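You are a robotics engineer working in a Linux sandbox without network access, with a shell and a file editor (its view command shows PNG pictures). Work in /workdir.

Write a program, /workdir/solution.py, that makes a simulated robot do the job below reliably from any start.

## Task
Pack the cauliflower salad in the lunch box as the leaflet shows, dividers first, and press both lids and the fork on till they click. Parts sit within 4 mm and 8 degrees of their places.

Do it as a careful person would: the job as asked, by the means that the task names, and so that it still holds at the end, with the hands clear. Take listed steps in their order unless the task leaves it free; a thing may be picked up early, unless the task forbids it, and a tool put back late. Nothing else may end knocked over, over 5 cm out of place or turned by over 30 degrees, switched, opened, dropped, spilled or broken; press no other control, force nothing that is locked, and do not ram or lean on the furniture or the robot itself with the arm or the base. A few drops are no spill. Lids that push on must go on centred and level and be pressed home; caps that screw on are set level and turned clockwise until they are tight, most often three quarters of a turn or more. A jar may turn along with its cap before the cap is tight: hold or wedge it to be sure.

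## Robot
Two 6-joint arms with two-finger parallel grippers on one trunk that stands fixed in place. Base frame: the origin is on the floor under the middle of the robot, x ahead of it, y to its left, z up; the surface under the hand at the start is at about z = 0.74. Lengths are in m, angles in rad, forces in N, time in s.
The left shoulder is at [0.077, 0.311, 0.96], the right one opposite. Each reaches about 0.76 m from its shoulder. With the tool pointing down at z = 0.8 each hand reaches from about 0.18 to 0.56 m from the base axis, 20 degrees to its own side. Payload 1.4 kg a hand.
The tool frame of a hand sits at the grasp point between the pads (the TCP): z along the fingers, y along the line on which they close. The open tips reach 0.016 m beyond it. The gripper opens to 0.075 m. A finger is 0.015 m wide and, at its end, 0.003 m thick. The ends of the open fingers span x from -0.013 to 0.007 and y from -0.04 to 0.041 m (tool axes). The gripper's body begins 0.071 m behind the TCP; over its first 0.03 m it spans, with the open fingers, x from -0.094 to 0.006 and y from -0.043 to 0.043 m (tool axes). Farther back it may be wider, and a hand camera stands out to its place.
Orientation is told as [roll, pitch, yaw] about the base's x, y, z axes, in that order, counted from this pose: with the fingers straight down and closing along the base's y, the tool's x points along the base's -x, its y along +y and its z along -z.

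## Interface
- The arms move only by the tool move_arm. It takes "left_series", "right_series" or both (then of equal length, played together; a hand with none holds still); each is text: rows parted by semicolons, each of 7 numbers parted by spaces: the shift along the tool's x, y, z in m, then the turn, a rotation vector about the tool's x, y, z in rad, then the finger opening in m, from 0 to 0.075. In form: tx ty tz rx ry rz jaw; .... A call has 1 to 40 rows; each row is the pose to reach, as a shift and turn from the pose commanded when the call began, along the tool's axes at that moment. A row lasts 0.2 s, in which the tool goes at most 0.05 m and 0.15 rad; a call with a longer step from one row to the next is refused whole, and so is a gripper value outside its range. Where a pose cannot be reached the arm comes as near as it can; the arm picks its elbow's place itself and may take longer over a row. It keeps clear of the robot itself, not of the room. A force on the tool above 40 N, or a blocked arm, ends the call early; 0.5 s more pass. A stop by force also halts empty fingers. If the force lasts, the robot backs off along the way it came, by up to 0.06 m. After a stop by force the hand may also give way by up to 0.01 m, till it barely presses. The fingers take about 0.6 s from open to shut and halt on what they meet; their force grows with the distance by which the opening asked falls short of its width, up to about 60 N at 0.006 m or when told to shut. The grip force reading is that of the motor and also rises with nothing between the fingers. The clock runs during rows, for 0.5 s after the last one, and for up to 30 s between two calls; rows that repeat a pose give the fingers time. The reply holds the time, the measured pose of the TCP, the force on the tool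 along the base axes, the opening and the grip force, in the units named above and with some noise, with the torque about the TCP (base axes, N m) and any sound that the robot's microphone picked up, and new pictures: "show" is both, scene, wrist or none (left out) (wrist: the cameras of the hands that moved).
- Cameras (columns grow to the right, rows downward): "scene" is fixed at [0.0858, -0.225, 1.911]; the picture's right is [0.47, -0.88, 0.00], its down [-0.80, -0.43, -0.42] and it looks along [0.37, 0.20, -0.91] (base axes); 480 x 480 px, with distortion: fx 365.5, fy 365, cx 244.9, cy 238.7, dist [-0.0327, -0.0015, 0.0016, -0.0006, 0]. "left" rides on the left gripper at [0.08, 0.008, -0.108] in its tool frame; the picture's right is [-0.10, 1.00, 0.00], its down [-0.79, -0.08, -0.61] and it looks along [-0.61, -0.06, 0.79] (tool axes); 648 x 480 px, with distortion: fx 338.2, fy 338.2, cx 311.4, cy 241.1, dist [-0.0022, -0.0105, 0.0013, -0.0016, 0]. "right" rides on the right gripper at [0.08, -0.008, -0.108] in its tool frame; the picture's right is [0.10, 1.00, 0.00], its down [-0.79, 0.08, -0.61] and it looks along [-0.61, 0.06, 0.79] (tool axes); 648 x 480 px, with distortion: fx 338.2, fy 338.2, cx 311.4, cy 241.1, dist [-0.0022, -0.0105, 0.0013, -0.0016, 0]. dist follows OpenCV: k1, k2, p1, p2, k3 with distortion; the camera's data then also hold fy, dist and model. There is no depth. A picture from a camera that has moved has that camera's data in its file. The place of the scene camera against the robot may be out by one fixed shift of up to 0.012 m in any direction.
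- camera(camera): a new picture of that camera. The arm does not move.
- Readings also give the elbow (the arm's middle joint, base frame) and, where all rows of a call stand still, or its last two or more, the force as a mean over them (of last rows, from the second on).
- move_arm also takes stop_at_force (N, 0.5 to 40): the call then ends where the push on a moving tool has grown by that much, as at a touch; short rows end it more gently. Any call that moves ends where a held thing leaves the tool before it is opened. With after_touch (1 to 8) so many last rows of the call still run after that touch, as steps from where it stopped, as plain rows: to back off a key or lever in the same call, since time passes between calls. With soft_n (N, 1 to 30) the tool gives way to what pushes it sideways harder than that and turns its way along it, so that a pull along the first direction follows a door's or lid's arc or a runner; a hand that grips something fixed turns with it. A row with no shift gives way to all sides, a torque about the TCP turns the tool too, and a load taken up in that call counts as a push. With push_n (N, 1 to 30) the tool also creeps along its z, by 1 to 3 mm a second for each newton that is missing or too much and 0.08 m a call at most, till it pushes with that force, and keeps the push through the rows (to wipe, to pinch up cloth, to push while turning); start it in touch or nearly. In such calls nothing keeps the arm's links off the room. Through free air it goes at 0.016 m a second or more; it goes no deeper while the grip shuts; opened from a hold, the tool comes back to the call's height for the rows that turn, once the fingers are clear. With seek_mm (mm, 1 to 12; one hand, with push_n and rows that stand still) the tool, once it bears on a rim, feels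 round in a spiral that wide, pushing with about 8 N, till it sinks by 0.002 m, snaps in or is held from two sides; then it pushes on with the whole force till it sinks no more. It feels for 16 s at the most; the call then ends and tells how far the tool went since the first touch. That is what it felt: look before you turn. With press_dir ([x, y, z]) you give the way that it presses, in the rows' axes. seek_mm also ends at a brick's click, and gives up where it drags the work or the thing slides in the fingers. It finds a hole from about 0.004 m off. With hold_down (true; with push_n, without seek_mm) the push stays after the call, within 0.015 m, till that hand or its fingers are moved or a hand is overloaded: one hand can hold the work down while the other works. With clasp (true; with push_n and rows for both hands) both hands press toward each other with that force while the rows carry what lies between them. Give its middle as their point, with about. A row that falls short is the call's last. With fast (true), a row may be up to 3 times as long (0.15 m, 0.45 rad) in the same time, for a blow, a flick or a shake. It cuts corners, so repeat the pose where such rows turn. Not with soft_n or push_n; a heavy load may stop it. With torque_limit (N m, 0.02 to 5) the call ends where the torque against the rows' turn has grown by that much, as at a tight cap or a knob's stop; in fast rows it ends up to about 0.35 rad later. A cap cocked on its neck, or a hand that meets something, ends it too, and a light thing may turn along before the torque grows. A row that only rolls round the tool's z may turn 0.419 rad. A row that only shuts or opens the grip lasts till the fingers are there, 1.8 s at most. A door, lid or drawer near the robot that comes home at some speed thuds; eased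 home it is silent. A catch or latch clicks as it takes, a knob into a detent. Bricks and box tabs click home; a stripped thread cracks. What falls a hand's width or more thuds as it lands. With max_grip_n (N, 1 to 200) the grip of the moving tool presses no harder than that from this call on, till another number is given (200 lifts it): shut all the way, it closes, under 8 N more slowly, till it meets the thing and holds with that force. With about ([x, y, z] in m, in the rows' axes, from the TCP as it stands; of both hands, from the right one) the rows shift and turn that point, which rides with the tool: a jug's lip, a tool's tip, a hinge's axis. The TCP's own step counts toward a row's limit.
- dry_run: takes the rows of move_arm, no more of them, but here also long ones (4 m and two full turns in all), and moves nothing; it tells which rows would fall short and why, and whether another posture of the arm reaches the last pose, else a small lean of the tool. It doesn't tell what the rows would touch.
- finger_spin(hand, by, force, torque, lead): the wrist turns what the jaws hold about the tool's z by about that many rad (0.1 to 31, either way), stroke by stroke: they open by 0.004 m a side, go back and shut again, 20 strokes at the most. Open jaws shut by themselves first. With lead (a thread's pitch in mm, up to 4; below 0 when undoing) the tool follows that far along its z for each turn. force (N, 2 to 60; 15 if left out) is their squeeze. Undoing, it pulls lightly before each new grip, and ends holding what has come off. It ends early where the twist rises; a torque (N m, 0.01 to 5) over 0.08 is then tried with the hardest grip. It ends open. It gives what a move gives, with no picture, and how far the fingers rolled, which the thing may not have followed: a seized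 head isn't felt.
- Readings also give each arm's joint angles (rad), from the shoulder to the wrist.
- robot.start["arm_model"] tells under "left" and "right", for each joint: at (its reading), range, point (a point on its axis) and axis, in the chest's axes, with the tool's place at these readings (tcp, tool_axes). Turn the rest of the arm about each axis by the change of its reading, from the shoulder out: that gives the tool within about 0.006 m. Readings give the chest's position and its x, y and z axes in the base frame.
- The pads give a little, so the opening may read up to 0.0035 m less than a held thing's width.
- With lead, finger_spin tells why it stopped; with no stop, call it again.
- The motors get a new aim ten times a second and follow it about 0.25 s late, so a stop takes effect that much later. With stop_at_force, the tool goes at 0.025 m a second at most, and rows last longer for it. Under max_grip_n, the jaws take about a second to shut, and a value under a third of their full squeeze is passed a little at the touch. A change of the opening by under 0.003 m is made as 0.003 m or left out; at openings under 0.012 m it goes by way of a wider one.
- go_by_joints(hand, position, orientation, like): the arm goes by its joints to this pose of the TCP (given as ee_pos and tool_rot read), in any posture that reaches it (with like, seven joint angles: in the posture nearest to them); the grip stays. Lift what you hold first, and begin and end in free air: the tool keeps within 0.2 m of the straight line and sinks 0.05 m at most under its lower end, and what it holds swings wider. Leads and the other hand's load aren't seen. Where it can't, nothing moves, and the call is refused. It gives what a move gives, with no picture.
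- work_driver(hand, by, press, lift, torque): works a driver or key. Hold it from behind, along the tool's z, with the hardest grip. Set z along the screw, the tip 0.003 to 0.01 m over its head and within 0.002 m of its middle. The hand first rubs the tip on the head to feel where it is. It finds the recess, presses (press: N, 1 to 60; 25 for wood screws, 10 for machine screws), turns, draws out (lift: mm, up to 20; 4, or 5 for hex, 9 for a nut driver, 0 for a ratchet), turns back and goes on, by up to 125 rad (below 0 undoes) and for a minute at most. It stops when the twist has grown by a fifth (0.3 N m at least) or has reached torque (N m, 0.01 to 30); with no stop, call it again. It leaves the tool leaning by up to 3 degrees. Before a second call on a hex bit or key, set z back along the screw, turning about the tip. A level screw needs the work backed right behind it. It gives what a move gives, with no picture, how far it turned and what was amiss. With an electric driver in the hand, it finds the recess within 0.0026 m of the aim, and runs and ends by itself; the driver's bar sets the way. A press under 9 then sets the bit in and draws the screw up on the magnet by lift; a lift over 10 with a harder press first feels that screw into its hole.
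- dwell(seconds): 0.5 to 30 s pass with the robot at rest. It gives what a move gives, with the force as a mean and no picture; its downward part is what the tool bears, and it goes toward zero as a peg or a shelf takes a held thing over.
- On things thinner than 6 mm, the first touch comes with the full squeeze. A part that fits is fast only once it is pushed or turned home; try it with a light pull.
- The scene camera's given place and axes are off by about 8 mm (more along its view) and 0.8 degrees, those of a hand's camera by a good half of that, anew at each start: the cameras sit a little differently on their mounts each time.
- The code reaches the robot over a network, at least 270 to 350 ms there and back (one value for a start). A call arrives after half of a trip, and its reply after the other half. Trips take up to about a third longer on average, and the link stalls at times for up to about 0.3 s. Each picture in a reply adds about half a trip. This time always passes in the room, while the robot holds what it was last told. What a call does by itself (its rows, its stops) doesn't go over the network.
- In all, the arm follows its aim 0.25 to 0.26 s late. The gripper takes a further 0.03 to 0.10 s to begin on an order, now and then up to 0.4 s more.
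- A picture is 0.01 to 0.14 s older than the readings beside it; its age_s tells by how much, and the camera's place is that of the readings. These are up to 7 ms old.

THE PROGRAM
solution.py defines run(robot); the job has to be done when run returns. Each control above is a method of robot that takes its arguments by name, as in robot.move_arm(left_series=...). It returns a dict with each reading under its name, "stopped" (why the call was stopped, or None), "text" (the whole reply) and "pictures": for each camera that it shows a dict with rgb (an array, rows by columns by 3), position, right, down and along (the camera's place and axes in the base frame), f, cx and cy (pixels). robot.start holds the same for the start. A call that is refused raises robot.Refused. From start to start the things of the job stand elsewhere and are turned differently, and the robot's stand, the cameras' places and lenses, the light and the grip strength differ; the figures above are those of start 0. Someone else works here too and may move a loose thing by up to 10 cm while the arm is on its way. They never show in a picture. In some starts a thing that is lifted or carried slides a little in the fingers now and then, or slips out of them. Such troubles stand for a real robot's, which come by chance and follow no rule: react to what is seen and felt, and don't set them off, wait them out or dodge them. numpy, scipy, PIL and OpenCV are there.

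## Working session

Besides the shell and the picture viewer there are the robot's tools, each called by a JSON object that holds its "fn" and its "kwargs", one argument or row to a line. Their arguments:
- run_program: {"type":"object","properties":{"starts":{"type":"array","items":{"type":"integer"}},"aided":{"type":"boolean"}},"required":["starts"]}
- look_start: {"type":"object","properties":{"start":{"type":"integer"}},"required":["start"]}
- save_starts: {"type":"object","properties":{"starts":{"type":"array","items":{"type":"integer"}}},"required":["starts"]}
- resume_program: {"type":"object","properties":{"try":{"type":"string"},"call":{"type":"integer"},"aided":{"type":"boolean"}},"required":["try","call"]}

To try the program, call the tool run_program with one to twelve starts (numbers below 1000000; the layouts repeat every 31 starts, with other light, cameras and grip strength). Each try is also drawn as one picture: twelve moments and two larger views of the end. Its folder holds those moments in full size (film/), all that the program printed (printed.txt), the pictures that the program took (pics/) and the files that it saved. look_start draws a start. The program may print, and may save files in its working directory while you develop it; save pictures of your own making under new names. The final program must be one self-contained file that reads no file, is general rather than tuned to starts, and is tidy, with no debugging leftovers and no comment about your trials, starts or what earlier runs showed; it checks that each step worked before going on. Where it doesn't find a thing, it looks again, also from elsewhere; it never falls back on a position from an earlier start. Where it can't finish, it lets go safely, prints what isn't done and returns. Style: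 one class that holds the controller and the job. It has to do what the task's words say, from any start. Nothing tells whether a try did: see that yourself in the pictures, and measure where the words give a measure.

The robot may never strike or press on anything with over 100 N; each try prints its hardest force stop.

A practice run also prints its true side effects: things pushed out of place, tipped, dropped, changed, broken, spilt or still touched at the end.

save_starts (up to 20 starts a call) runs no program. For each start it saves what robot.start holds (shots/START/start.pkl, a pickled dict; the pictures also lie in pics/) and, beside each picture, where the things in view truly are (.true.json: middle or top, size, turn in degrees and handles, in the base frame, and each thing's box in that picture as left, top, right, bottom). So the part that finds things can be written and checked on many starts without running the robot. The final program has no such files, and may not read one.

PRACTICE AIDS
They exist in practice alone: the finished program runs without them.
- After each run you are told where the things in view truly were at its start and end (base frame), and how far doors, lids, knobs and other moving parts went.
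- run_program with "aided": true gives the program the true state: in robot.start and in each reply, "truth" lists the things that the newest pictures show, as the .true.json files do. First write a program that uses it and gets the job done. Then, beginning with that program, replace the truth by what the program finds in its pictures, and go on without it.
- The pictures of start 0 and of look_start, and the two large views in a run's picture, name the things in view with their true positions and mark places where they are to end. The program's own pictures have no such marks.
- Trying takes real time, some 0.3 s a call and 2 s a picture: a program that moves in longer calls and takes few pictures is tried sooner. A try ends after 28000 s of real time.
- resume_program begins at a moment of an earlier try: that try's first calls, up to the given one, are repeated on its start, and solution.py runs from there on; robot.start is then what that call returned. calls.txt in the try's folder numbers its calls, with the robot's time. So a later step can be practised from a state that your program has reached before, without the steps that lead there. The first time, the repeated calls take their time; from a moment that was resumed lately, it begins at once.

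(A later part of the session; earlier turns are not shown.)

```bash
cd /workdir && ls runs && for r in runs/02[0-8]* runs/01[5-9]*; do echo "== $r"; grep -m1 -i "box" $r/printed.txt | cut -c1-150; awk '/PICK cucumber/{f=1} /PICK (corn|floret|dress|divid|lunch|fork)/{f=0} f' $r/printed.txt | grep -E "PICK|down|let go|confirm cucumber 1.*TRUE" | cut -c1-170 | head -24; done
```

```text
002_start1
003_start1
004_start11
004_start4
004_start9
005_start9
006_start4
006_start9
007_start4
007_start9
008_start9
009_start1
010_start0
010_start2
011_start1
011_start10
011_start11
011_start3
011_start4
011_start5
011_start6
011_start7
011_start8
011_start9
012_start31
013_start40
014_start40
015_start40
016_start39
017_start40
018_start40
019_start40
020_start40
021_start40
022_start40
023_start40
024_start31
024_start32
024_start33
024_start34
025_start33
025_start34
025_start35
025_start36
026_start34
027_start37
028_start37
== runs/020_start40
639   box sh0.63 seen0.25 d [0.6, -0.3, -0.8] 0.2 z -0.7 e [-0.1, -2.3]
== runs/021_start40
675 PICK lunch box lid [ 0.501 -0.463] right cost0.0 direct
== runs/022_start40
744   box sh1.00 seen0.38 d [0.4, 0.4, -1.1] -0.1 z -1.6 e [0.7, 0.5]
== runs/023_start40
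744   box sh0.99 seen0.38 d [0.4, 0.6, -0.3] -0.1 z -0.8 e [0.8, 0.6]
== runs/024_start31
157   box sh0.92 seen0.09 d [-0.7, -0.2, 0.9] -0.2 z 0.2 e [0.6, -1.9]
== runs/024_start32
269   box sh0.47 seen0.04 d [-0.3, 0.3, -0.4] 0.1 z -0.3 e [1.6, 0.3]
668 PICK cucumber chunk [0.452 0.258] left cost1.8 direct
677   down [-0.9, 0.2, 1.1] [-0.1, -0.6, -0.0] att [-90.0, 30.0, 0.0] F [0.0, -0.0, 3.0]
698   down [-1.3, 0.7, -1.7] [-0.3, 0.1, 0.2] att [-81.0, 29.0, 12.0] F [2.0, -1.0, 2.0]
702   let go est[-2.4, -1.1, 6.9] t10 F [-5.0, 3.0, 0.0]
705   confirm cucumber 1 sc0.86 seen0.59 d [-1.9, 1.1, 0.1] est[-1.9, 1.0, 0.1] t0 TRUE[-1.9, 1.4, -0.0] t0
705 PICK cucumber chunk [0.54  0.277] left cost1.7 direct
716   down [1.1, 0.2, -0.2] [0.3, -0.2, 0.2] att [-90.0, 26.0, 0.0] F [0.0, -0.0, 3.0]
746   down [1.9, -1.0, 3.5] [-0.1, -0.5, 0.2] att [-85.0, 26.0, -12.0] F [-2.0, 1.0, 2.0]
748   let go est[2.6, 0.3, 4.4] t10 F [-1.0, 1.0, 2.0]
751   confirm cucumber 1 sc0.81 seen0.65 d [2.2, -1.3, 0.7] est[2.2, -1.3, 0.7] t0 TRUE[2.0, -0.8, -0.0] t0
757 PICK cucumber chunk [0.442 0.528] left cost1.6 direct
768   down [-2.5, -1.5, -0.4] [-0.1, 0.3, 0.2] att [-60.0, 26.0, 0.0] F [0.0, 0.0, 2.0]
786   down [0.7, 0.0, 0.3] [0.1, -0.3, 0.6] att [-90.0, 27.0, -0.0] F [2.0, -0.0, 2.0]
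790   let go est[-0.4, 0.7, -0.7] t0 F [-5.0, 2.0, 2.0]
793   confirm cucumber 1 sc0.83 seen0.61 d [0.0, -0.4, 0.4] est[0.0, -0.4, 0.4] t0 TRUE[0.0, 0.2, -0.0] t0
== runs/024_start33
Not done: divider, floret, cucumber chunk, corn cup, dressing pot, dressing pot lid, lunch box lid, fork
== runs/024_start34
Not done: divider, floret, cucumber chunk, corn cup, dressing pot, dressing pot lid, lunch box lid, fork
== runs/025_start33
204   box sh0.38 seen0.27 d [-0.3, 0.8, 0.1] -0.0 z 0.6 e [-6.5, 3.4]
535 PICK cucumber chunk [0.662 0.313] left cost4.4 [0.41 0.  ]
545   down [-1.6, -0.1, -2.2] [0.1, 1.0, 0.0] att [-0.0, 41.0, 0.0] F [-9.0, 0.0, 1.0]
556   down [0.0, 0.3, -0.1] [-0.5, -0.2, -0.5] att [-0.0, 40.0, 0.0] F [0.0, -0.0, 3.0]
559 PICK cucumber chunk [ 0.41 -0.  ] right cost1.8 direct
569   down [0.1, 1.1, -0.2] [0.2, 0.6, -0.1] att [15.0, 30.0, -0.0] F [1.0, -0.0, 2.0]
592   down [-0.7, -0.6, -0.5] [0.1, -0.5, -0.2] att [82.0, 29.0, -12.0] F [2.0, 1.0, 2.0]
593   let go est[-2.7, 0.2, 4.9] t11 F [-2.0, -1.0, 2.0]
596   confirm cucumber 1 sc0.88 seen0.60 d [-0.0, 0.0, 0.1] est[-0.0, 0.0, 0.1] t0 TRUE[-0.2, 0.5, -0.0] t0
596 PICK cucumber chunk [0.513 0.377] left cost3.6 direct
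606   down [-1.2, 0.5, -1.6] [-0.0, 0.2, -0.2] att [90.0, 30.0, -0.0] F [-0.0, 0.0, 2.0]
620   down [-1.4, 0.4, -0.1] [-0.1, 0.5, -0.4] att [-83.0, 29.0, -13.0] F [-6.0, 4.0, 1.0]
622   let go est[2.3, -0.3, 10.8] t11 F [-4.0, 2.0, 1.0]
625   confirm cucumber 1 sc0.85 seen0.58 d [1.1, -1.5, 0.5] est[1.1, -1.5, 0.6] t0 TRUE[-0.2, -2.2, -0.0] t0
625 PICK cucumber chunk [0.625 0.423] left cost1.9 direct
636   down [-0.2, 0.2, -1.2] [-0.1, -0.2, -0.0] att [-0.0, 30.0, 0.0] F [-3.0, -0.0, 2.0]
653   down [-1.2, -0.0, 1.7] [0.5, 0.2, -0.3] att [-89.0, 30.0, -0.0] F [1.0, -0.0, 2.0]
657   let go est[-1.8, 1.0, -0.0] t0 F [-4.0, 3.0, 2.0]
660   confirm cucumber 1 sc0.82 seen0.55 d [-0.5, 0.9, 0.4] est[-0.5, 0.9, 0.4] t0 TRUE[-1.2, 1.2, -0.0] t0
== runs/025_start34
649 PICK lunch box lid [ 0.523 -0.446] right cost0.0 direct
371 PICK cucumber chunk [0.297 0.024] right cost1.1 direct
383   down [1.2, 1.2, 0.7] [-0.9, -0.5, -0.1] att [60.0, 15.0, 0.0] F [0.0, 0.0, 2.0]
400   down [0.6, -0.0, 0.0] [0.4, 0.2, -0.6] att [87.0, 14.0, -11.0] F [-1.0, -0.0, 2.0]
401   let go est[-2.3, 0.2, 5.0] t10 F [-1.0, -0.0, 2.0]
404   confirm cucumber 1 sc0.89 seen0.77 d [-1.4, 0.5, 0.1] est[-1.4, 0.4, 0.1] t0 TRUE[-1.0, 0.1, -0.0] t0
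404 PICK cucumber chunk [0.542 0.42 ] left cost2.6 [0.3  0.02]
417   down [-0.9, -0.5, -0.4] [0.3, 0.1, 0.3] att [105.0, -19.0, 0.0] F [0.0, 1.0, 1.0]
428   down [-1.2, 1.6, 1.2] [0.5, 0.9, 0.3] att [-120.0, -19.0, 0.0] F [-2.0, 3.0, 5.0]
431 PICK cucumber chunk [0.297 0.022] right cost1.1 direct
442   down [-1.4, -1.6, -0.9] [-1.4, 0.9, 0.4] att [60.0, 15.0, 0.0] F [-0.0, -1.0, 2.0]
454   down [0.6, 0.7, 0.5] [0.4, 0.3, 0.4] att [81.0, 13.0, 12.0] F [-1.0, 0.0, 2.0]
457   let go est[2.7, 0.0, 5.5] t11 F [0.0, 1.0, 2.0]
460   confirm cucumber 1 sc0.86 seen0.75 d [1.3, -0.1, 0.3] est[1.3, 0.0, 0.3] t0 TRUE[1.5, 0.0, -0.0] t0
460 PICK cucumber chunk [0.328 0.419] left cost1.8 direct
471   down [-0.8, -0.7, -0.6] [0.5, 0.6, -0.1] att [45.0, 30.0, 0.0] F [-1.0, 1.0, 4.0]
493   down [0.4, -1.4, 0.8] [0.2, -0.3, -0.2] att [-96.0, 30.0, -0.0] F [1.0, -1.0, 2.0]
494   let go est[-0.3, -0.2, 0.8] t0 F [0.0, -0.0, 1.0]
497   confirm cucumber 1 sc0.84 seen0.60 d [-0.8, -0.3, 0.2] est[-0.8, -0.4, 0.2] t0 TRUE[-0.3, 0.1, -0.0] t0
== runs/025_start35
589 PICK lunch box lid [ 0.511 -0.401] right cost0.0 direct
315 PICK cucumber chunk [0.275 0.11 ] right cost1.1 direct
327   down [-1.0, -0.3, -0.9] [1.1, 0.3, -0.0] att [75.0, 15.0, 0.0] F [-0.0, 0.0, 2.0]
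343   down [-1.7, -0.8, -0.9] [0.0, 0.9, 0.5] att [97.0, 15.0, -11.0] F [-1.0, -0.0, 2.0]
345   let go est[-2.8, 0.6, 4.3] t10 F [-1.0, -0.0, 2.0]
348   confirm cucumber 1 sc0.88 seen0.76 d [-1.4, -0.4, 0.2] est[-1.4, -0.3, 0.2] t0 TRUE[-1.0, 0.0, -0.0] t0
348 PICK cucumber chunk [0.61  0.261] left cost3.7 [ 0.3  -0.12]
357   down [1.1, -0.5, 0.7] [0.3, 0.5, 0.1] att [-0.0, 41.0, 0.0] F [0.0, 0.0, 3.0]
365   down [-0.0, -1.0, 0.4] [0.4, 0.2, -0.4] att [-75.0, 41.0, 0.0] F [1.0, -0.0, 3.0]
368 PICK cucumber chunk [ 0.299 -0.121] right cost1.1 direct
378   down [0.3, 0.4, 0.4] [0.2, 0.2, 0.5] att [90.0, 15.0, -0.0] F [-1.0, -0.0, 3.0]
392   down [0.6, 0.3, -0.0] [0.4, -0.2, 0.0] att [91.0, 15.0, 11.0] F [-1.0, -0.0, 2.0]
393   let go est[2.9, 0.4, 5.1] t10 F [-1.0, -1.0, 2.0]
396   confirm cucumber 1 sc0.87 seen0.78 d [1.8, 1.0, 0.5] est[1.8, 0.9, 0.5] t0 TRUE[2.0, 2.2, -0.0] t0
396 PICK cucumber chunk [0.366 0.392] left cost1.2 direct
405   down [2.0, 0.2, 1.0] [-0.5, 0.2, -0.0] att [109.0, 15.0, -12.0] F [-1.0, 1.0, 3.0]
419   down [0.4, -0.6, -0.0] [0.7, -0.3, -0.1] att [-86.0, 19.0, -0.0] F [1.0, -0.0, 2.0]
421   let go est[0.3, -0.5, 1.5] t0 F [-2.0, 2.0, 2.0]
424   confirm cucumber 1 sc0.74 seen0.74 d [0.8, -0.9, 0.3] est[0.8, -1.0, 0.3] t0 TRUE[0.9, -0.9, -0.0] t0
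== runs/025_start36
655 PICK lunch box lid [ 0.51 -0.49] right cost0.0 direct
390 PICK cucumber chunk [0.401 0.063] right cost1.1 direct
398   down [-1.7, -1.1, -1.4] [0.6, 0.6, 0.4] att [0.0, 15.0, -0.0] F [-1.0, -1.0, 2.0]
407   down [1.1, -0.1, 0.9] [0.2, 0.2, -0.5] att [94.0, 14.0, -11.0] F [0.0, 0.0, 2.0]
411   let go est[-3.8, -0.5, 4.2] t9 F [-2.0, 0.0, 1.0]
414   confirm cucumber 1 sc0.91 seen0.71 d [-2.9, -1.0, 0.2] est[-2.9, -0.9, 0.2] t0 TRUE[-2.4, -0.8, -0.0] t0
420 PICK cucumber chunk [0.402 0.219] left cost2.6 [0.3 0.1]
432   down [2.2, -0.7, 0.7] [-0.1, -0.2, -0.6] att [45.0, -19.0, -0.0] F [-5.0, 1.0, 2.0]
443   down [-1.3, 0.3, -0.3] [0.1, 1.0, -0.2] att [-0.0, -19.0, -0.0] F [-1.0, 1.0, 2.0]
446 PICK cucumber chunk [0.299 0.1  ] right cost1.1 direct
455   down [-0.0, 0.1, 0.4] [-0.6, 0.4, -0.0] att [60.0, 15.0, -0.0] F [-0.0, -2.0, 2.0]
471   down [-1.3, -1.3, -1.7] [-0.0, 0.5, -0.2] att [88.0, 13.0, 11.0] F [-3.0, -1.0, 2.0]
472   let go est[2.1, -0.5, 4.1] t11 F [4.0, 2.0, -2.0]
475   confirm cucumber 1 sc0.88 seen0.74 d [1.7, -0.1, 0.5] est[1.7, -0.1, 0.5] t0 TRUE[1.7, -1.0, -0.0] t0
475 PICK cucumber chunk [0.322 0.435] left cost2.8 direct
484   down [0.7, 0.1, 1.2] [0.5, 0.4, 0.3] att [120.0, 30.0, 0.0] F [-1.0, 0.0, 3.0]
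498   down [0.9, -1.9, 4.9] [-0.1, -0.5, -0.2] att [-74.0, 31.0, -0.0] F [-1.0, 2.0, 2.0]
502   let go est[-0.1, -0.1, 17.8] t0 F [-2.0, 2.0, 2.0]
505   confirm cucumber 1 sc0.81 seen0.68 d [0.3, -1.2, 0.6] est[0.3, -1.2, 0.6] t0 TRUE[0.6, -1.8, -0.0] t0
== runs/026_start34
671 PICK lunch box lid [ 0.523 -0.446] right cost0.0 direct
== runs/027_start37
Not done: floret, cucumber chunk, corn cup, dressing pot, dressing pot lid, lunch box lid, fork
== runs/028_start37
708   admit [('cucumb', 0.94), ('cucumb', 0.88), ('cucumb', 0.43), ('cucumb', 0.18), ('corn c', 0.96), ('dressi', 0.99), ('dressi', 0.37), ('dressi', 
443 PICK cucumber chunk [0.677 0.253] left cost5.8 [0.35 0.08]
454   down [0.6, -0.3, 0.5] [0.8, -0.1, 0.4] att [-0.0, 49.0, -0.0] F [1.0, -0.0, 3.0]
467 PICK cucumber chunk [0.611 0.303] left cost2.2 direct
479   down [-0.3, -0.4, 2.2] [0.4, 0.2, -0.4] att [-30.0, 30.0, 0.0] F [-0.0, -0.0, 2.0]
501   down [0.9, -0.6, 0.4] [0.1, 0.1, 0.3] att [-80.0, 29.0, 13.0] F [-5.0, 4.0, 1.0]
504   let go est[-2.8, -0.4, 4.5] t10 F [-2.0, 1.0, 1.0]
507   confirm cucumber 1 sc0.85 seen0.64 d [-5.2, 1.0, 0.3] est[-5.2, 1.1, 0.3] t0 TRUE[-5.3, 0.5, -0.0] t0
514 PICK cucumber chunk [ 0.546 -0.043] right cost2.3 direct
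516   confirm cucumber 1 sc0.87 seen0.71 d [-0.1, -0.0, 0.1] est[-5.4, 0.6, -0.1] t0 TRUE[-5.2, 0.6, -0.0] t0
526   down [-2.3, -0.6, -1.4] [-0.8, 0.2, 0.0] att [95.0, 18.0, -12.0] F [-2.0, -1.0, 2.0]
537 PICK cucumber chunk [ 0.546 -0.044] right cost2.3 direct
539   confirm cucumber 1 sc0.89 seen0.69 d [-0.2, -0.2, 0.1] est[-5.5, -0.7, -0.1] t0 TRUE[-5.2, -0.4, -0.0] t0
549   down [-2.1, -1.4, -4.4] [-0.1, -0.2, -0.2] att [95.0, 18.0, -12.0] F [2.0, 1.0, 2.0]
562   down [0.2, 0.1, 0.0] [-0.2, 0.3, 0.9] att [94.0, 18.0, -11.0] F [6.0, 4.0, -3.0]
565   let go est[-2.5, 0.3, 5.2] t10 F [6.0, 3.0, -2.0]
568   confirm cucumber 1 sc0.91 seen0.68 d [-5.7, -1.3, 0.1] est[-5.7, -1.2, 0.1] t0 TRUE[-6.3, -0.5, -0.0] t0
574 PICK cucumber chunk [ 0.546 -0.045] right cost2.2 direct
576   confirm cucumber 1 sc0.89 seen0.69 d [-0.1, -0.3, 0.2] est[-5.6, -1.2, 0.0] t0 TRUE[-6.2, -0.4, -0.0] t0
584   down [-1.7, -0.6, -0.7] [-0.2, 0.5, 0.3] att [95.0, 18.0, -12.0] F [-3.0, -1.0, 2.0]
594 PICK cucumber chunk [ 0.544 -0.045] right cost2.1 direct
596   confirm cucumber 1 sc0.92 seen0.64 d [-0.2, 0.1, 0.0] est[-7.2, -1.5, -0.2] t0 TRUE[-7.2, -1.3, -0.0] t0
606   down [-1.0, -0.9, -1.1] [-0.2, 0.3, 0.3] att [95.0, 18.0, -12.0] F [-3.0, -2.0, 2.0]
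610   PICK FAILED w 0.0
616 PICK cucumber chunk [ 0.546 -0.046] right cost2.2 direct
== runs/015_start40
== runs/016_start39
== runs/017_start40
428   box sh0.80 seen0.27 d [-1.3, -3.6, -0.7] 0.0 z 0.6 e [-1.6, -2.8]
413 PICK cucumber chunk [0.491 0.096] left cost1.4 direct
424   down [0.2, -0.0, -0.2] [-0.2, -1.0, -0.2] att [-60.0, 22.0, -0.0] F [1.0, -1.0, 2.0]
432   down [-1.1, 0.6, -1.7] [-0.8, 0.6, -0.2] att [-97.0, 23.0, 12.0] F [-0.0, 1.0, 2.0]
436   let go est[-2.3, -1.2, 4.7] t10 F [7.0, -6.0, -1.0]
439   confirm cucumber 1 sc0.00 seen0.73 d [-2.8, -3.1, 0.8] est[0.0, 0.0, -0.0] t0 TRUE[-3.0, -3.7, -0.0] t0
446 PICK cucumber chunk [ 0.492 -0.1  ] right cost6.0 direct
448   confirm cucumber 1 sc0.00 seen0.59 d [0.5, 0.5, -0.1] est[-2.7, -3.6, 0.3] t0 TRUE[-3.0, -3.6, -0.0] t0
448   PICK FAILED w 27.4
454 PICK cucumber chunk [ 0.491 -0.099] right cost5.9 [0.3  0.04]
456   confirm cucumber 1 sc0.49 seen1.00 d [0.2, -0.1, 0.2] est[-2.5, -3.6, 0.3] t0 TRUE[-3.0, -3.7, -0.0] t0
464   down [2.7, 0.0, 27.9] [-1.3, -2.3, 0.0] att [117.0, -15.0, -0.0] F [-7.0, -3.0, 8.0]
474   down [0.4, -0.1, -2.1] [-0.2, 0.1, -0.1] att [135.0, -17.0, 0.0] F [-1.0, -2.0, 2.0]
477 PICK cucumber chunk [0.539 0.18 ] left cost2.0 direct
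487   down [-0.8, 0.2, 0.4] [-0.0, 1.2, -0.2] att [-45.0, 30.0, 0.0] F [-1.0, 0.0, 3.0]
498   down [2.0, -3.6, 13.8] [-0.8, -1.0, -0.3] att [-83.0, 29.0, 12.0] F [-1.0, 1.0, 9.0]
508   down [3.1, -3.3, 13.7] [-0.8, -1.4, 0.3] att [-83.0, 29.0, 12.0] F [-1.0, 0.0, 9.0]
518   down [1.5, -0.9, 6.6] [0.0, 0.3, 0.4] att [-84.0, 29.0, 12.0] F [-5.0, 5.0, 3.0]
526   down [2.2, -2.1, 6.2] [-0.3, -0.0, 0.2] att [-83.0, 29.0, 12.0] F [-7.0, 7.0, 3.0]
536   down [-1.2, 1.6, -3.2] [-0.2, -0.7, 0.3] att [-150.0, 29.0, 0.0] F [2.0, -2.0, 1.0]
538 PICK cucumber chunk [0.609 0.178] left cost6.2 [0.3  0.14]
549   down [0.8, 0.1, -0.4] [-0.1, -0.1, -0.1] att [-45.0, 52.0, 0.0] F [-1.0, -0.0, 3.0]
559   down [2.0, -0.4, 1.2] [-0.2, -0.3, -0.3] att [-105.0, 41.0, 0.0] F [1.0, -0.0, 3.0]
562 PICK cucumber chunk [0.3   0.139] right cost1.2 direct
574   down [0.1, 1.1, 2.4] [-0.3, -1.9, -0.5] att [60.0, 19.0, 0.0] F [-0.0, -1.0, 3.0]
== runs/018_start40
== runs/019_start40
426   box sh0.79 seen0.13 d [-1.0, -3.2, -1.1] 0.1 z 0.2 e [-1.3, -2.3]
413 PICK cucumber chunk [0.491 0.096] left cost1.4 direct
421   down [-0.7, 0.6, -1.2] [0.5, -0.4, 0.0] att [60.0, 22.0, -0.0] F [0.0, -1.0, 2.0]
439   down [2.8, -2.2, 2.0] [-0.4, -0.3, 0.2] att [-97.0, 23.0, 12.0] F [-3.0, 3.0, 2.0]
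440   let go est[-2.5, -0.4, 6.1] t10 F [-3.0, 3.0, 0.0]
443   confirm cucumber 1 sc0.85 seen0.68 d [-1.3, 0.4, 0.6] est[-1.4, 0.3, 0.6] t0 TRUE[-1.1, -0.6, -0.0] t0
443 PICK cucumber chunk [0.539 0.18 ] left cost2.2 direct
452   down [1.3, -0.0, 2.6] [0.7, 0.2, 0.2] att [-45.0, 30.0, 0.0] F [1.0, -0.0, 3.0]
464   down [1.7, -1.9, 2.3] [-1.0, 0.3, -0.7] att [-86.0, 29.0, -12.0] F [-7.0, 6.0, 1.0]
468   let go est[2.0, 0.8, 3.7] t11 F [5.0, -4.0, -2.0]
471   confirm cucumber 1 sc0.85 seen0.61 d [0.9, -0.3, 0.4] est[0.9, -0.2, 0.5] t0 TRUE[-0.2, -0.2, -0.0] t0
471 PICK cucumber chunk [0.609 0.178] left cost5.6 [0.42 0.18]
482   down [-0.9, -0.1, -1.2] [-0.1, -0.0, -0.2] att [-45.0, 52.0, 0.0] F [1.0, 0.0, 3.0]
491   down [1.2, -0.5, -0.1] [-0.2, 0.0, 0.1] att [0.0, 52.0, 0.0] F [0.0, -0.0, 4.0]
494 PICK cucumber chunk [0.419 0.179] left cost1.0 direct
502   down [-0.3, 0.6, 0.3] [0.4, 0.6, -0.2] att [-105.0, 22.0, 0.0] F [-1.0, 0.0, 2.0]
513   down [0.7, -0.4, 0.5] [-0.8, 0.7, 0.1] att [-92.0, 22.0, -0.0] F [-5.0, 5.0, 1.0]
517   let go est[-0.6, 0.1, 2.1] t1 F [1.0, -1.0, 2.0]
520   confirm cucumber 1 sc0.84 seen0.69 d [-1.0, -1.0, 0.4] est[-0.9, -1.1, 0.4] t0 TRUE[-1.2, -1.9, -0.0] t0
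```

```bash
cd /workdir && cat dev/src/a_base.py | sed -n 1,302p
```

```text
"""Packs the cauliflower salad into the lunch box as the leaflet shows.

The arms are soft and their readings are off, so the program first calibrates each arm and hand
camera on the lunch box. It then finds every part in the hand cameras' pictures, plans grips that
are clear of the surroundings, and checks each step by picture, by feel or by its click.

Lengths are in m and angles in rad. A pose is a 4 x 4 matrix; the origin of a thing is the middle
of its underside. The box's x axis points to its far wall, its y axis away from the cup rings.
"""
from types import SimpleNamespace as Record

import cv2
import numpy as np
from scipy.optimize import least_squares
from scipy.spatial.transform import Rotation

TABLE = 0.74
UP = np.array([0.0, 0.0, 1.0])
OPEN = 0.075
RELAY = 1.5         # the planner's cost of setting a thing down on its way
HOVER = 0.07        # from this far above a grip the hand takes its last look


# ---------------------------------------------------------------------------------- geometry

def frame(rot=np.eye(3), pos=(0.0, 0.0, 0.0)):
    """Poses from rotations and positions, which may both be stacked."""
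    shape = np.broadcast_shapes(np.shape(rot)[:-2], np.shape(pos)[:-1])
    pose = np.zeros(shape + (4, 4))
    pose[..., :3, :3], pose[..., :3, 3], pose[..., 3, 3] = rot, pos, 1.0
    return pose


def about(axis, angle):
    """Rotations about the x (0), y (1) or z (2) axis."""
    i, j = (axis + 1) % 3, (axis + 2) % 3
    rot = np.zeros(np.shape(angle) + (3, 3))
    rot[..., axis, axis] = 1.0
    rot[..., i, i] = rot[..., j, j] = np.cos(angle)
    rot[..., j, i], rot[..., i, j] = np.sin(angle), -np.sin(angle)
    return rot


def level(x, y, z, yaw=0.0):
    return frame(about(2, yaw), (x, y, z))


def shift(x=0.0, y=0.0, z=0.0):
    return frame(pos=(x, y, z))


def raised(pose, height):
    return shift(z=height) @ pose


def inverse(pose):
    return np.linalg.inv(pose)


def apply(pose, points):
    return points @ np.swapaxes(pose[..., :3, :3], -1, -2) + pose[..., None, :3, 3]


def moved(pose, step):
    """The pose shifted by step[:3] and turned about its own origin by the vector step[3:]."""
    return frame(Rotation.from_rotvec(step[3:]).as_matrix() @ pose[:3, :3], pose[:3, 3] + step[:3])


def offset(pose, origin):
    """The step that takes origin to pose: the inverse of moved."""
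    turn = Rotation.from_matrix(pose[..., :3, :3] @ np.swapaxes(origin[..., :3, :3], -1, -2))
    return np.concatenate([pose[..., :3, 3] - origin[..., :3, 3], turn.as_rotvec()], -1)


def length(vectors):
    return np.linalg.norm(vectors, axis=-1)


def unit(vectors):
    return vectors / (length(vectors)[..., None] + 1e-12)


def yaw_of(pose):
    return np.arctan2(pose[1, 0], pose[0, 0])


def tilt_of(pose):
    return np.arccos(np.clip(pose[2, 2], -1, 1))


def grid(*axes):
    """All combinations of the values, one to a row."""
    return np.stack(np.meshgrid(*axes, indexing="ij"), -1).reshape(-1, len(axes)).astype(float)


FINGERS_DOWN = np.diag([-1.0, 1.0, -1.0])


def attitude(heading, lean, roll=0.0):
    """Rotation of the tool; with a lean the fingers point forward along the heading."""
    return about(2, heading) @ about(1, -lean) @ about(0, roll) @ FINGERS_DOWN


def angles_of(tool):
    """Heading, lean and roll of a tool pose."""
    return Rotation.from_matrix(tool[:3, :3] @ FINGERS_DOWN).as_euler("ZYX") * (1, -1, 1)


def line(start, end, step=0.02, turn=0.08):
    """Tool poses from start (left out) to end. A change of heading alone keeps a load level."""
    a, b = angles_of(start), angles_of(end)
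    way = end[:3, 3] - start[:3, 3]
    count = int(1.25 * max(length(way) / step, length(b - a) / turn)) + 1
    speed = np.minimum(np.minimum(np.arange(count), np.arange(count)[::-1]) + 0.7, 1 + count / 6)
    share = np.cumsum(speed)[:, None] / speed.sum()
    return frame(attitude(*(a + share * (b - a)).T), start[:3, 3] + share * way)


def solid(pose, size, corner=0.0):
    """An obstacle on this pose: a block, or an upright cylinder if the corners have a radius."""
    half = np.array(size) / 2
    return Record(pose=pose @ shift(z=half[2]), half=half, corner=corner)


def carried(pose, blocks):
    """Solids that are given in the frame of a pose, in the base frame."""
    return [Record(pose=pose @ block.pose, half=block.half, corner=block.corner) for block in blocks]


def thickened(blocks, point):
    """The solids with each thin wall made thick on the side away from a point, so that a finger
    there cannot seem to reach through it."""
    grown = []
    for block in blocks:
        more = 0.007 * (block.half < 0.002) * (1, 1, 0)
        away = np.sign((block.pose[:3, 3] - point) @ block.pose[:3, :3])
        grown.append(Record(pose=block.pose @ frame(pos=more * away), half=block.half + more, corner=block.corner))
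    return grown


def distance(points, block):
    """Signed distance of points from a solid."""
    gap = np.abs((points - block.pose[:3, 3]) @ block.pose[:3, :3]) - block.half
    x, y, z = gap[..., 0] + block.corner, gap[..., 1] + block.corner, gap[..., 2]
    side = np.hypot(np.maximum(x, 0), np.maximum(y, 0)) + np.minimum(np.maximum(x, y), 0) - block.corner
    return np.hypot(np.maximum(side, 0), np.maximum(z, 0)) + np.minimum(np.maximum(side, z), 0)


def nearest(points, blocks, most):
    """The distance of points from the nearest of the solids, as far as it is less than most."""
    least = np.full(points.shape[:-1], float(most))
    low, high = points.reshape(-1, 3).min(0, initial=9), points.reshape(-1, 3).max(0, initial=-9)
    for block in blocks:
        middle, extent = block.pose[:3, 3], np.abs(block.pose[:3, :3]) @ block.half + most
        if (middle + extent > low).all() and (middle - extent < high).all():
            near = np.abs(points[..., 2] - middle[2]) < extent[2]
            near &= np.abs(points[..., 1] - middle[1]) < extent[1]
            near &= np.abs(points[..., 0] - middle[0]) < extent[0]
            least[near] = np.minimum(least[near], distance(points[near], block))
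    return least


def blocked(eye, points, block):
    """Whether the solid lies on the line of sight to each point, and not merely right at the point."""
    start = (eye - block.pose[:3, 3]) @ block.pose[:3, :3]
    way = (points - eye) @ block.pose[:3, :3] + 1e-12
    a, b = (-block.half - start) / way, (block.half - 0.001 * UP - start) / way
    enter, leave = np.minimum(a, b).max(-1), np.maximum(a, b).min(-1)
    if block.corner:
        pace = length(way[:, :2])
        closest = -(way[:, :2] @ start[:2]) / pace ** 2
        miss = length(start[:2] + closest[:, None] * way[:, :2])
        chord = np.sqrt(np.maximum(block.corner ** 2 - miss ** 2, 0)) / pace
        enter, leave = np.maximum(enter, closest - chord), np.minimum(leave, closest + chord)
    return (enter < leave) & (enter > 0) & (enter < 1 - 0.004 / length(way))


# ---------------------------------------------------------------------------------- the arm

SHOULDER = {"left": np.array([0.06, 0.3, 0.96]), "right": np.array([0.06, -0.3, 0.96])}
UPPER_ARM, FOREARM, WRIST = 0.264, np.array([0.245, 0.0, 0.06]), 0.074
TCP_IN_WRIST = np.array([0.1663, 0.0, -0.044])
TOOL_IN_WRIST = np.array([[0.0, 0.0, 1.0], [0.0, 1.0, 0.0], [-1.0, 0.0, 0.0]])
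LINKS = ((2, (0, 0, 0)), (1, (0.02, 0, 0)), (1, (0, 0, UPPER_ARM)), (1, FOREARM), (2, (WRIST, 0, 0)), (0, (0, 0, 0)))
JOINT_LOW = np.array([-2.58, -1.535, -1.03, -1.535, -1.535, -2.059])
JOINT_HIGH = np.array([2.58, 2.059, 1.48, 1.535, 1.535, 2.059])
MIDDLE = np.array([0.0, 0.24, 0.2, 1.13, 0.0, 0.0])
BACKLASH = np.radians([0.155, 0.07, 0.0, 0.08, 0.13, 0.08])
# How far a joint's command must lead it before it moves down (first row) or up.
FRICTION_LAG = np.array([[-9, -35, -19, -21, -18, -15], [9, 25, 13, 21, 18, 15]]) / 1000
JOINT_STIFFNESS = np.array([80.0, 80.0, 80.0, 10.0, 10.0, 10.0])


def chain(side, q):
    """Tool pose, points on the joints' axes and those axes, for (stacked) joint angles."""
    rot, pos, points, axes = np.eye(3), SHOULDER[side] + 0 * q[..., :3], [], []
    for joint, (axis, link) in enumerate(LINKS):
        pos = pos + rot @ np.array(link)
        rot = rot @ about(axis, q[..., joint])
        points.append(pos)
        axes.append(rot[..., axis])
    return frame(rot @ TOOL_IN_WRIST, pos + rot @ TCP_IN_WRIST), np.stack(points, -2), np.stack(axes, -2)


def forward(side, q):
    return chain(side, q)[0]


def jacobian(side, q, point=None):
    """Motion of a point that rides with the tool (the TCP if none is given) per joint."""
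    tool, points, axes = chain(side, q)
    return np.vstack([np.cross(axes, (tool[:3, 3] if point is None else point) - points).T, axes.T])


def backward(side, tool):
    """Joint angles for (stacked) tool poses; NaN where the arm is too short."""
    rot = tool[..., :3, :3] @ TOOL_IN_WRIST.T
    wrist = tool[..., :3, 3] - rot @ TCP_IN_WRIST - SHOULDER[side]
    swing = np.arctan2(wrist[..., 1], wrist[..., 0])
    rot = about(2, -swing) @ rot
    pitch = np.arctan2(-rot[..., 2, 0], rot[..., 0, 0])
    x = length(wrist[..., :2]) - 0.02 - WRIST * np.cos(pitch)
    z = wrist[..., 2] + WRIST * np.sin(pitch)
    fore = length(FOREARM)
    cosine = (x * x + z * z - UPPER_ARM ** 2 - fore ** 2) / (2 * UPPER_ARM * fore)
    bend = np.arccos(np.where(np.abs(cosine) < 1, cosine, np.nan))
    lift = np.arctan2(x, z) - np.arctan2(fore * np.sin(bend), UPPER_ARM + fore * np.cos(bend))
    elbow = bend - np.arctan2(FOREARM[0], FOREARM[2])
    return np.stack([swing, lift, elbow, pitch - lift - elbow, np.arcsin(np.clip(rot[..., 1, 0], -1, 1)),
                     np.arctan2(-rot[..., 1, 2], rot[..., 1, 1])], -1)


def read_joints(side, reply):
    """Joint angles from a reply, sharpened by the more finely told pose of the tool."""
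    a, sign = reply[side + "_joint angles"], 1 if side == "right" else -1
    q = np.array([sign * a[0], a[1], a[3] - np.pi / 2, a[4], sign * (np.pi / 2 - a[5]), sign * a[6]])
    roll, pitch, yaw = reply[side + "_tool_rot"]
    told = frame(attitude(yaw, -pitch, roll), reply[side + "_ee_pos"])
    weight = np.repeat([10.0, 1.7], 3)
    rows = np.vstack([jacobian(side, q) * weight[:, None], np.eye(6)])
    return q + np.linalg.lstsq(rows, np.r_[offset(told, forward(side, q)) * weight, np.zeros(6)], rcond=None)[0]


def joint_errors(errors, q):
    """True less read joint angles: zero offsets, and sag under the weight of the links."""
    fore = np.cos(q[..., 1] + q[..., 2] - 0.24)
    hand = np.cos(q[..., 1] + q[..., 2] + q[..., 3])
    load = np.zeros(np.shape(q))
    load[..., 3] = 1.35 * hand
    load[..., 2] = load[..., 3] + 5.1 * fore
    load[..., 1] = load[..., 2] + 8.2 * np.sin(q[..., 1])
    return errors[:6] + np.r_[0, errors[17:20], 0, 0] * load


def stand_error(side, errors):
    """The shift and tilt of the arm's foot, given that the TCP is read about right in a middle posture."""
    foot = shift(*SHOULDER[side])
    drift = forward(side, MIDDLE + joint_errors(errors, MIDDLE))[:3, 3] - forward(side, MIDDLE)[:3, 3]
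    return moved(foot, np.r_[errors[6:9] - drift, errors[9:11], 0]) @ inverse(foot)


def true_tool(side, errors, q):
    return stand_error(side, errors) @ forward(side, q + joint_errors(errors, q))


def true_mount(mount, errors):
    return moved(mount, errors[11:17])


# Errors of an arm: 6 joint zeros, shift (3) and tilt (2) of its foot, camera mount (6), sag (3).
USUAL_ERRORS = np.r_[np.zeros(17), 0.0008, 0.0, 0.009]
ERROR_SPREAD = np.r_[0.015, 0.015, 0.015, 0.04, 0.04, 0.06, [0.003] * 3, [0.01] * 2, [0.006] * 3, [0.008] * 3, 0.001, 0.001, 0.004]
FINGERTIP = np.array([0.0065, 0.0015, 0.015])       # the corner that the camera sees, from the pad


def wrist_motor(side, tools):
    """Points on the motor that stands out from the wrist, away from the robot, for (stacked) tool poses."""
    wrist = apply(tools, -TCP_IN_WRIST[None] @ TOOL_IN_WRIST)
    across = unit(np.cross(UP, wrist - SHOULDER[side]))
    axis = unit(np.cross(tools[..., None, :3, 2], across))
    along, around = grid([0.055, 0.091], np.arange(8) * np.pi / 4).T[..., None]
    return wrist + along * axis + 0.031 * (np.cos(around) * across + np.sin(around) * np.cross(axis, across))


def finger(jaw, z):
    """The four corners of a finger's cross-section at each z of the tool frame, in mm."""
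    back = np.interp(-z, [-16, 7, 27, 37, 49], [-5, -26, -43, -58, -90])
    thick = np.interp(-z, [-16, 10, 19, 31, 50], [3, 7.5, 11, 16, 25])
    return np.stack([np.c_[x, 500 * jaw + y, z] for x in (0 * z + 7, back) for y in (0 * z, thick)], 1)


def hand_points(jaw):
    """Points on the edges of the fingers, and on the gripper, wrist and camera, in the tool frame."""
    edges = finger(jaw, np.r_[np.arange(16, -50, -3.5), -56]).reshape(-1, 3)
    around = np.linspace(0, 2 * np.pi, 10, endpoint=False)
    rest = [grid([-94, 6], np.linspace(-1, 1, 9) * max(43, 500 * jaw + 15), [-56, -86]),
            grid(np.linspace(-80, -8, 6), [-43, 43], [-56, -86]),
            (80, 0, -108) + grid([-22, 0, 22], [-26, 0, 26], [-1, 25]) @ about(1, -0.66) * (1, 1, -1)]
    rest += [np.c_[-44 + r * np.cos(around), r * np.sin(around), 0 * around + h]
             for r, h in ((30, -125), (42, -170), (48, -240))]
    return np.vstack([edges, edges * (1, -1, 1)] + rest) / 1000
```

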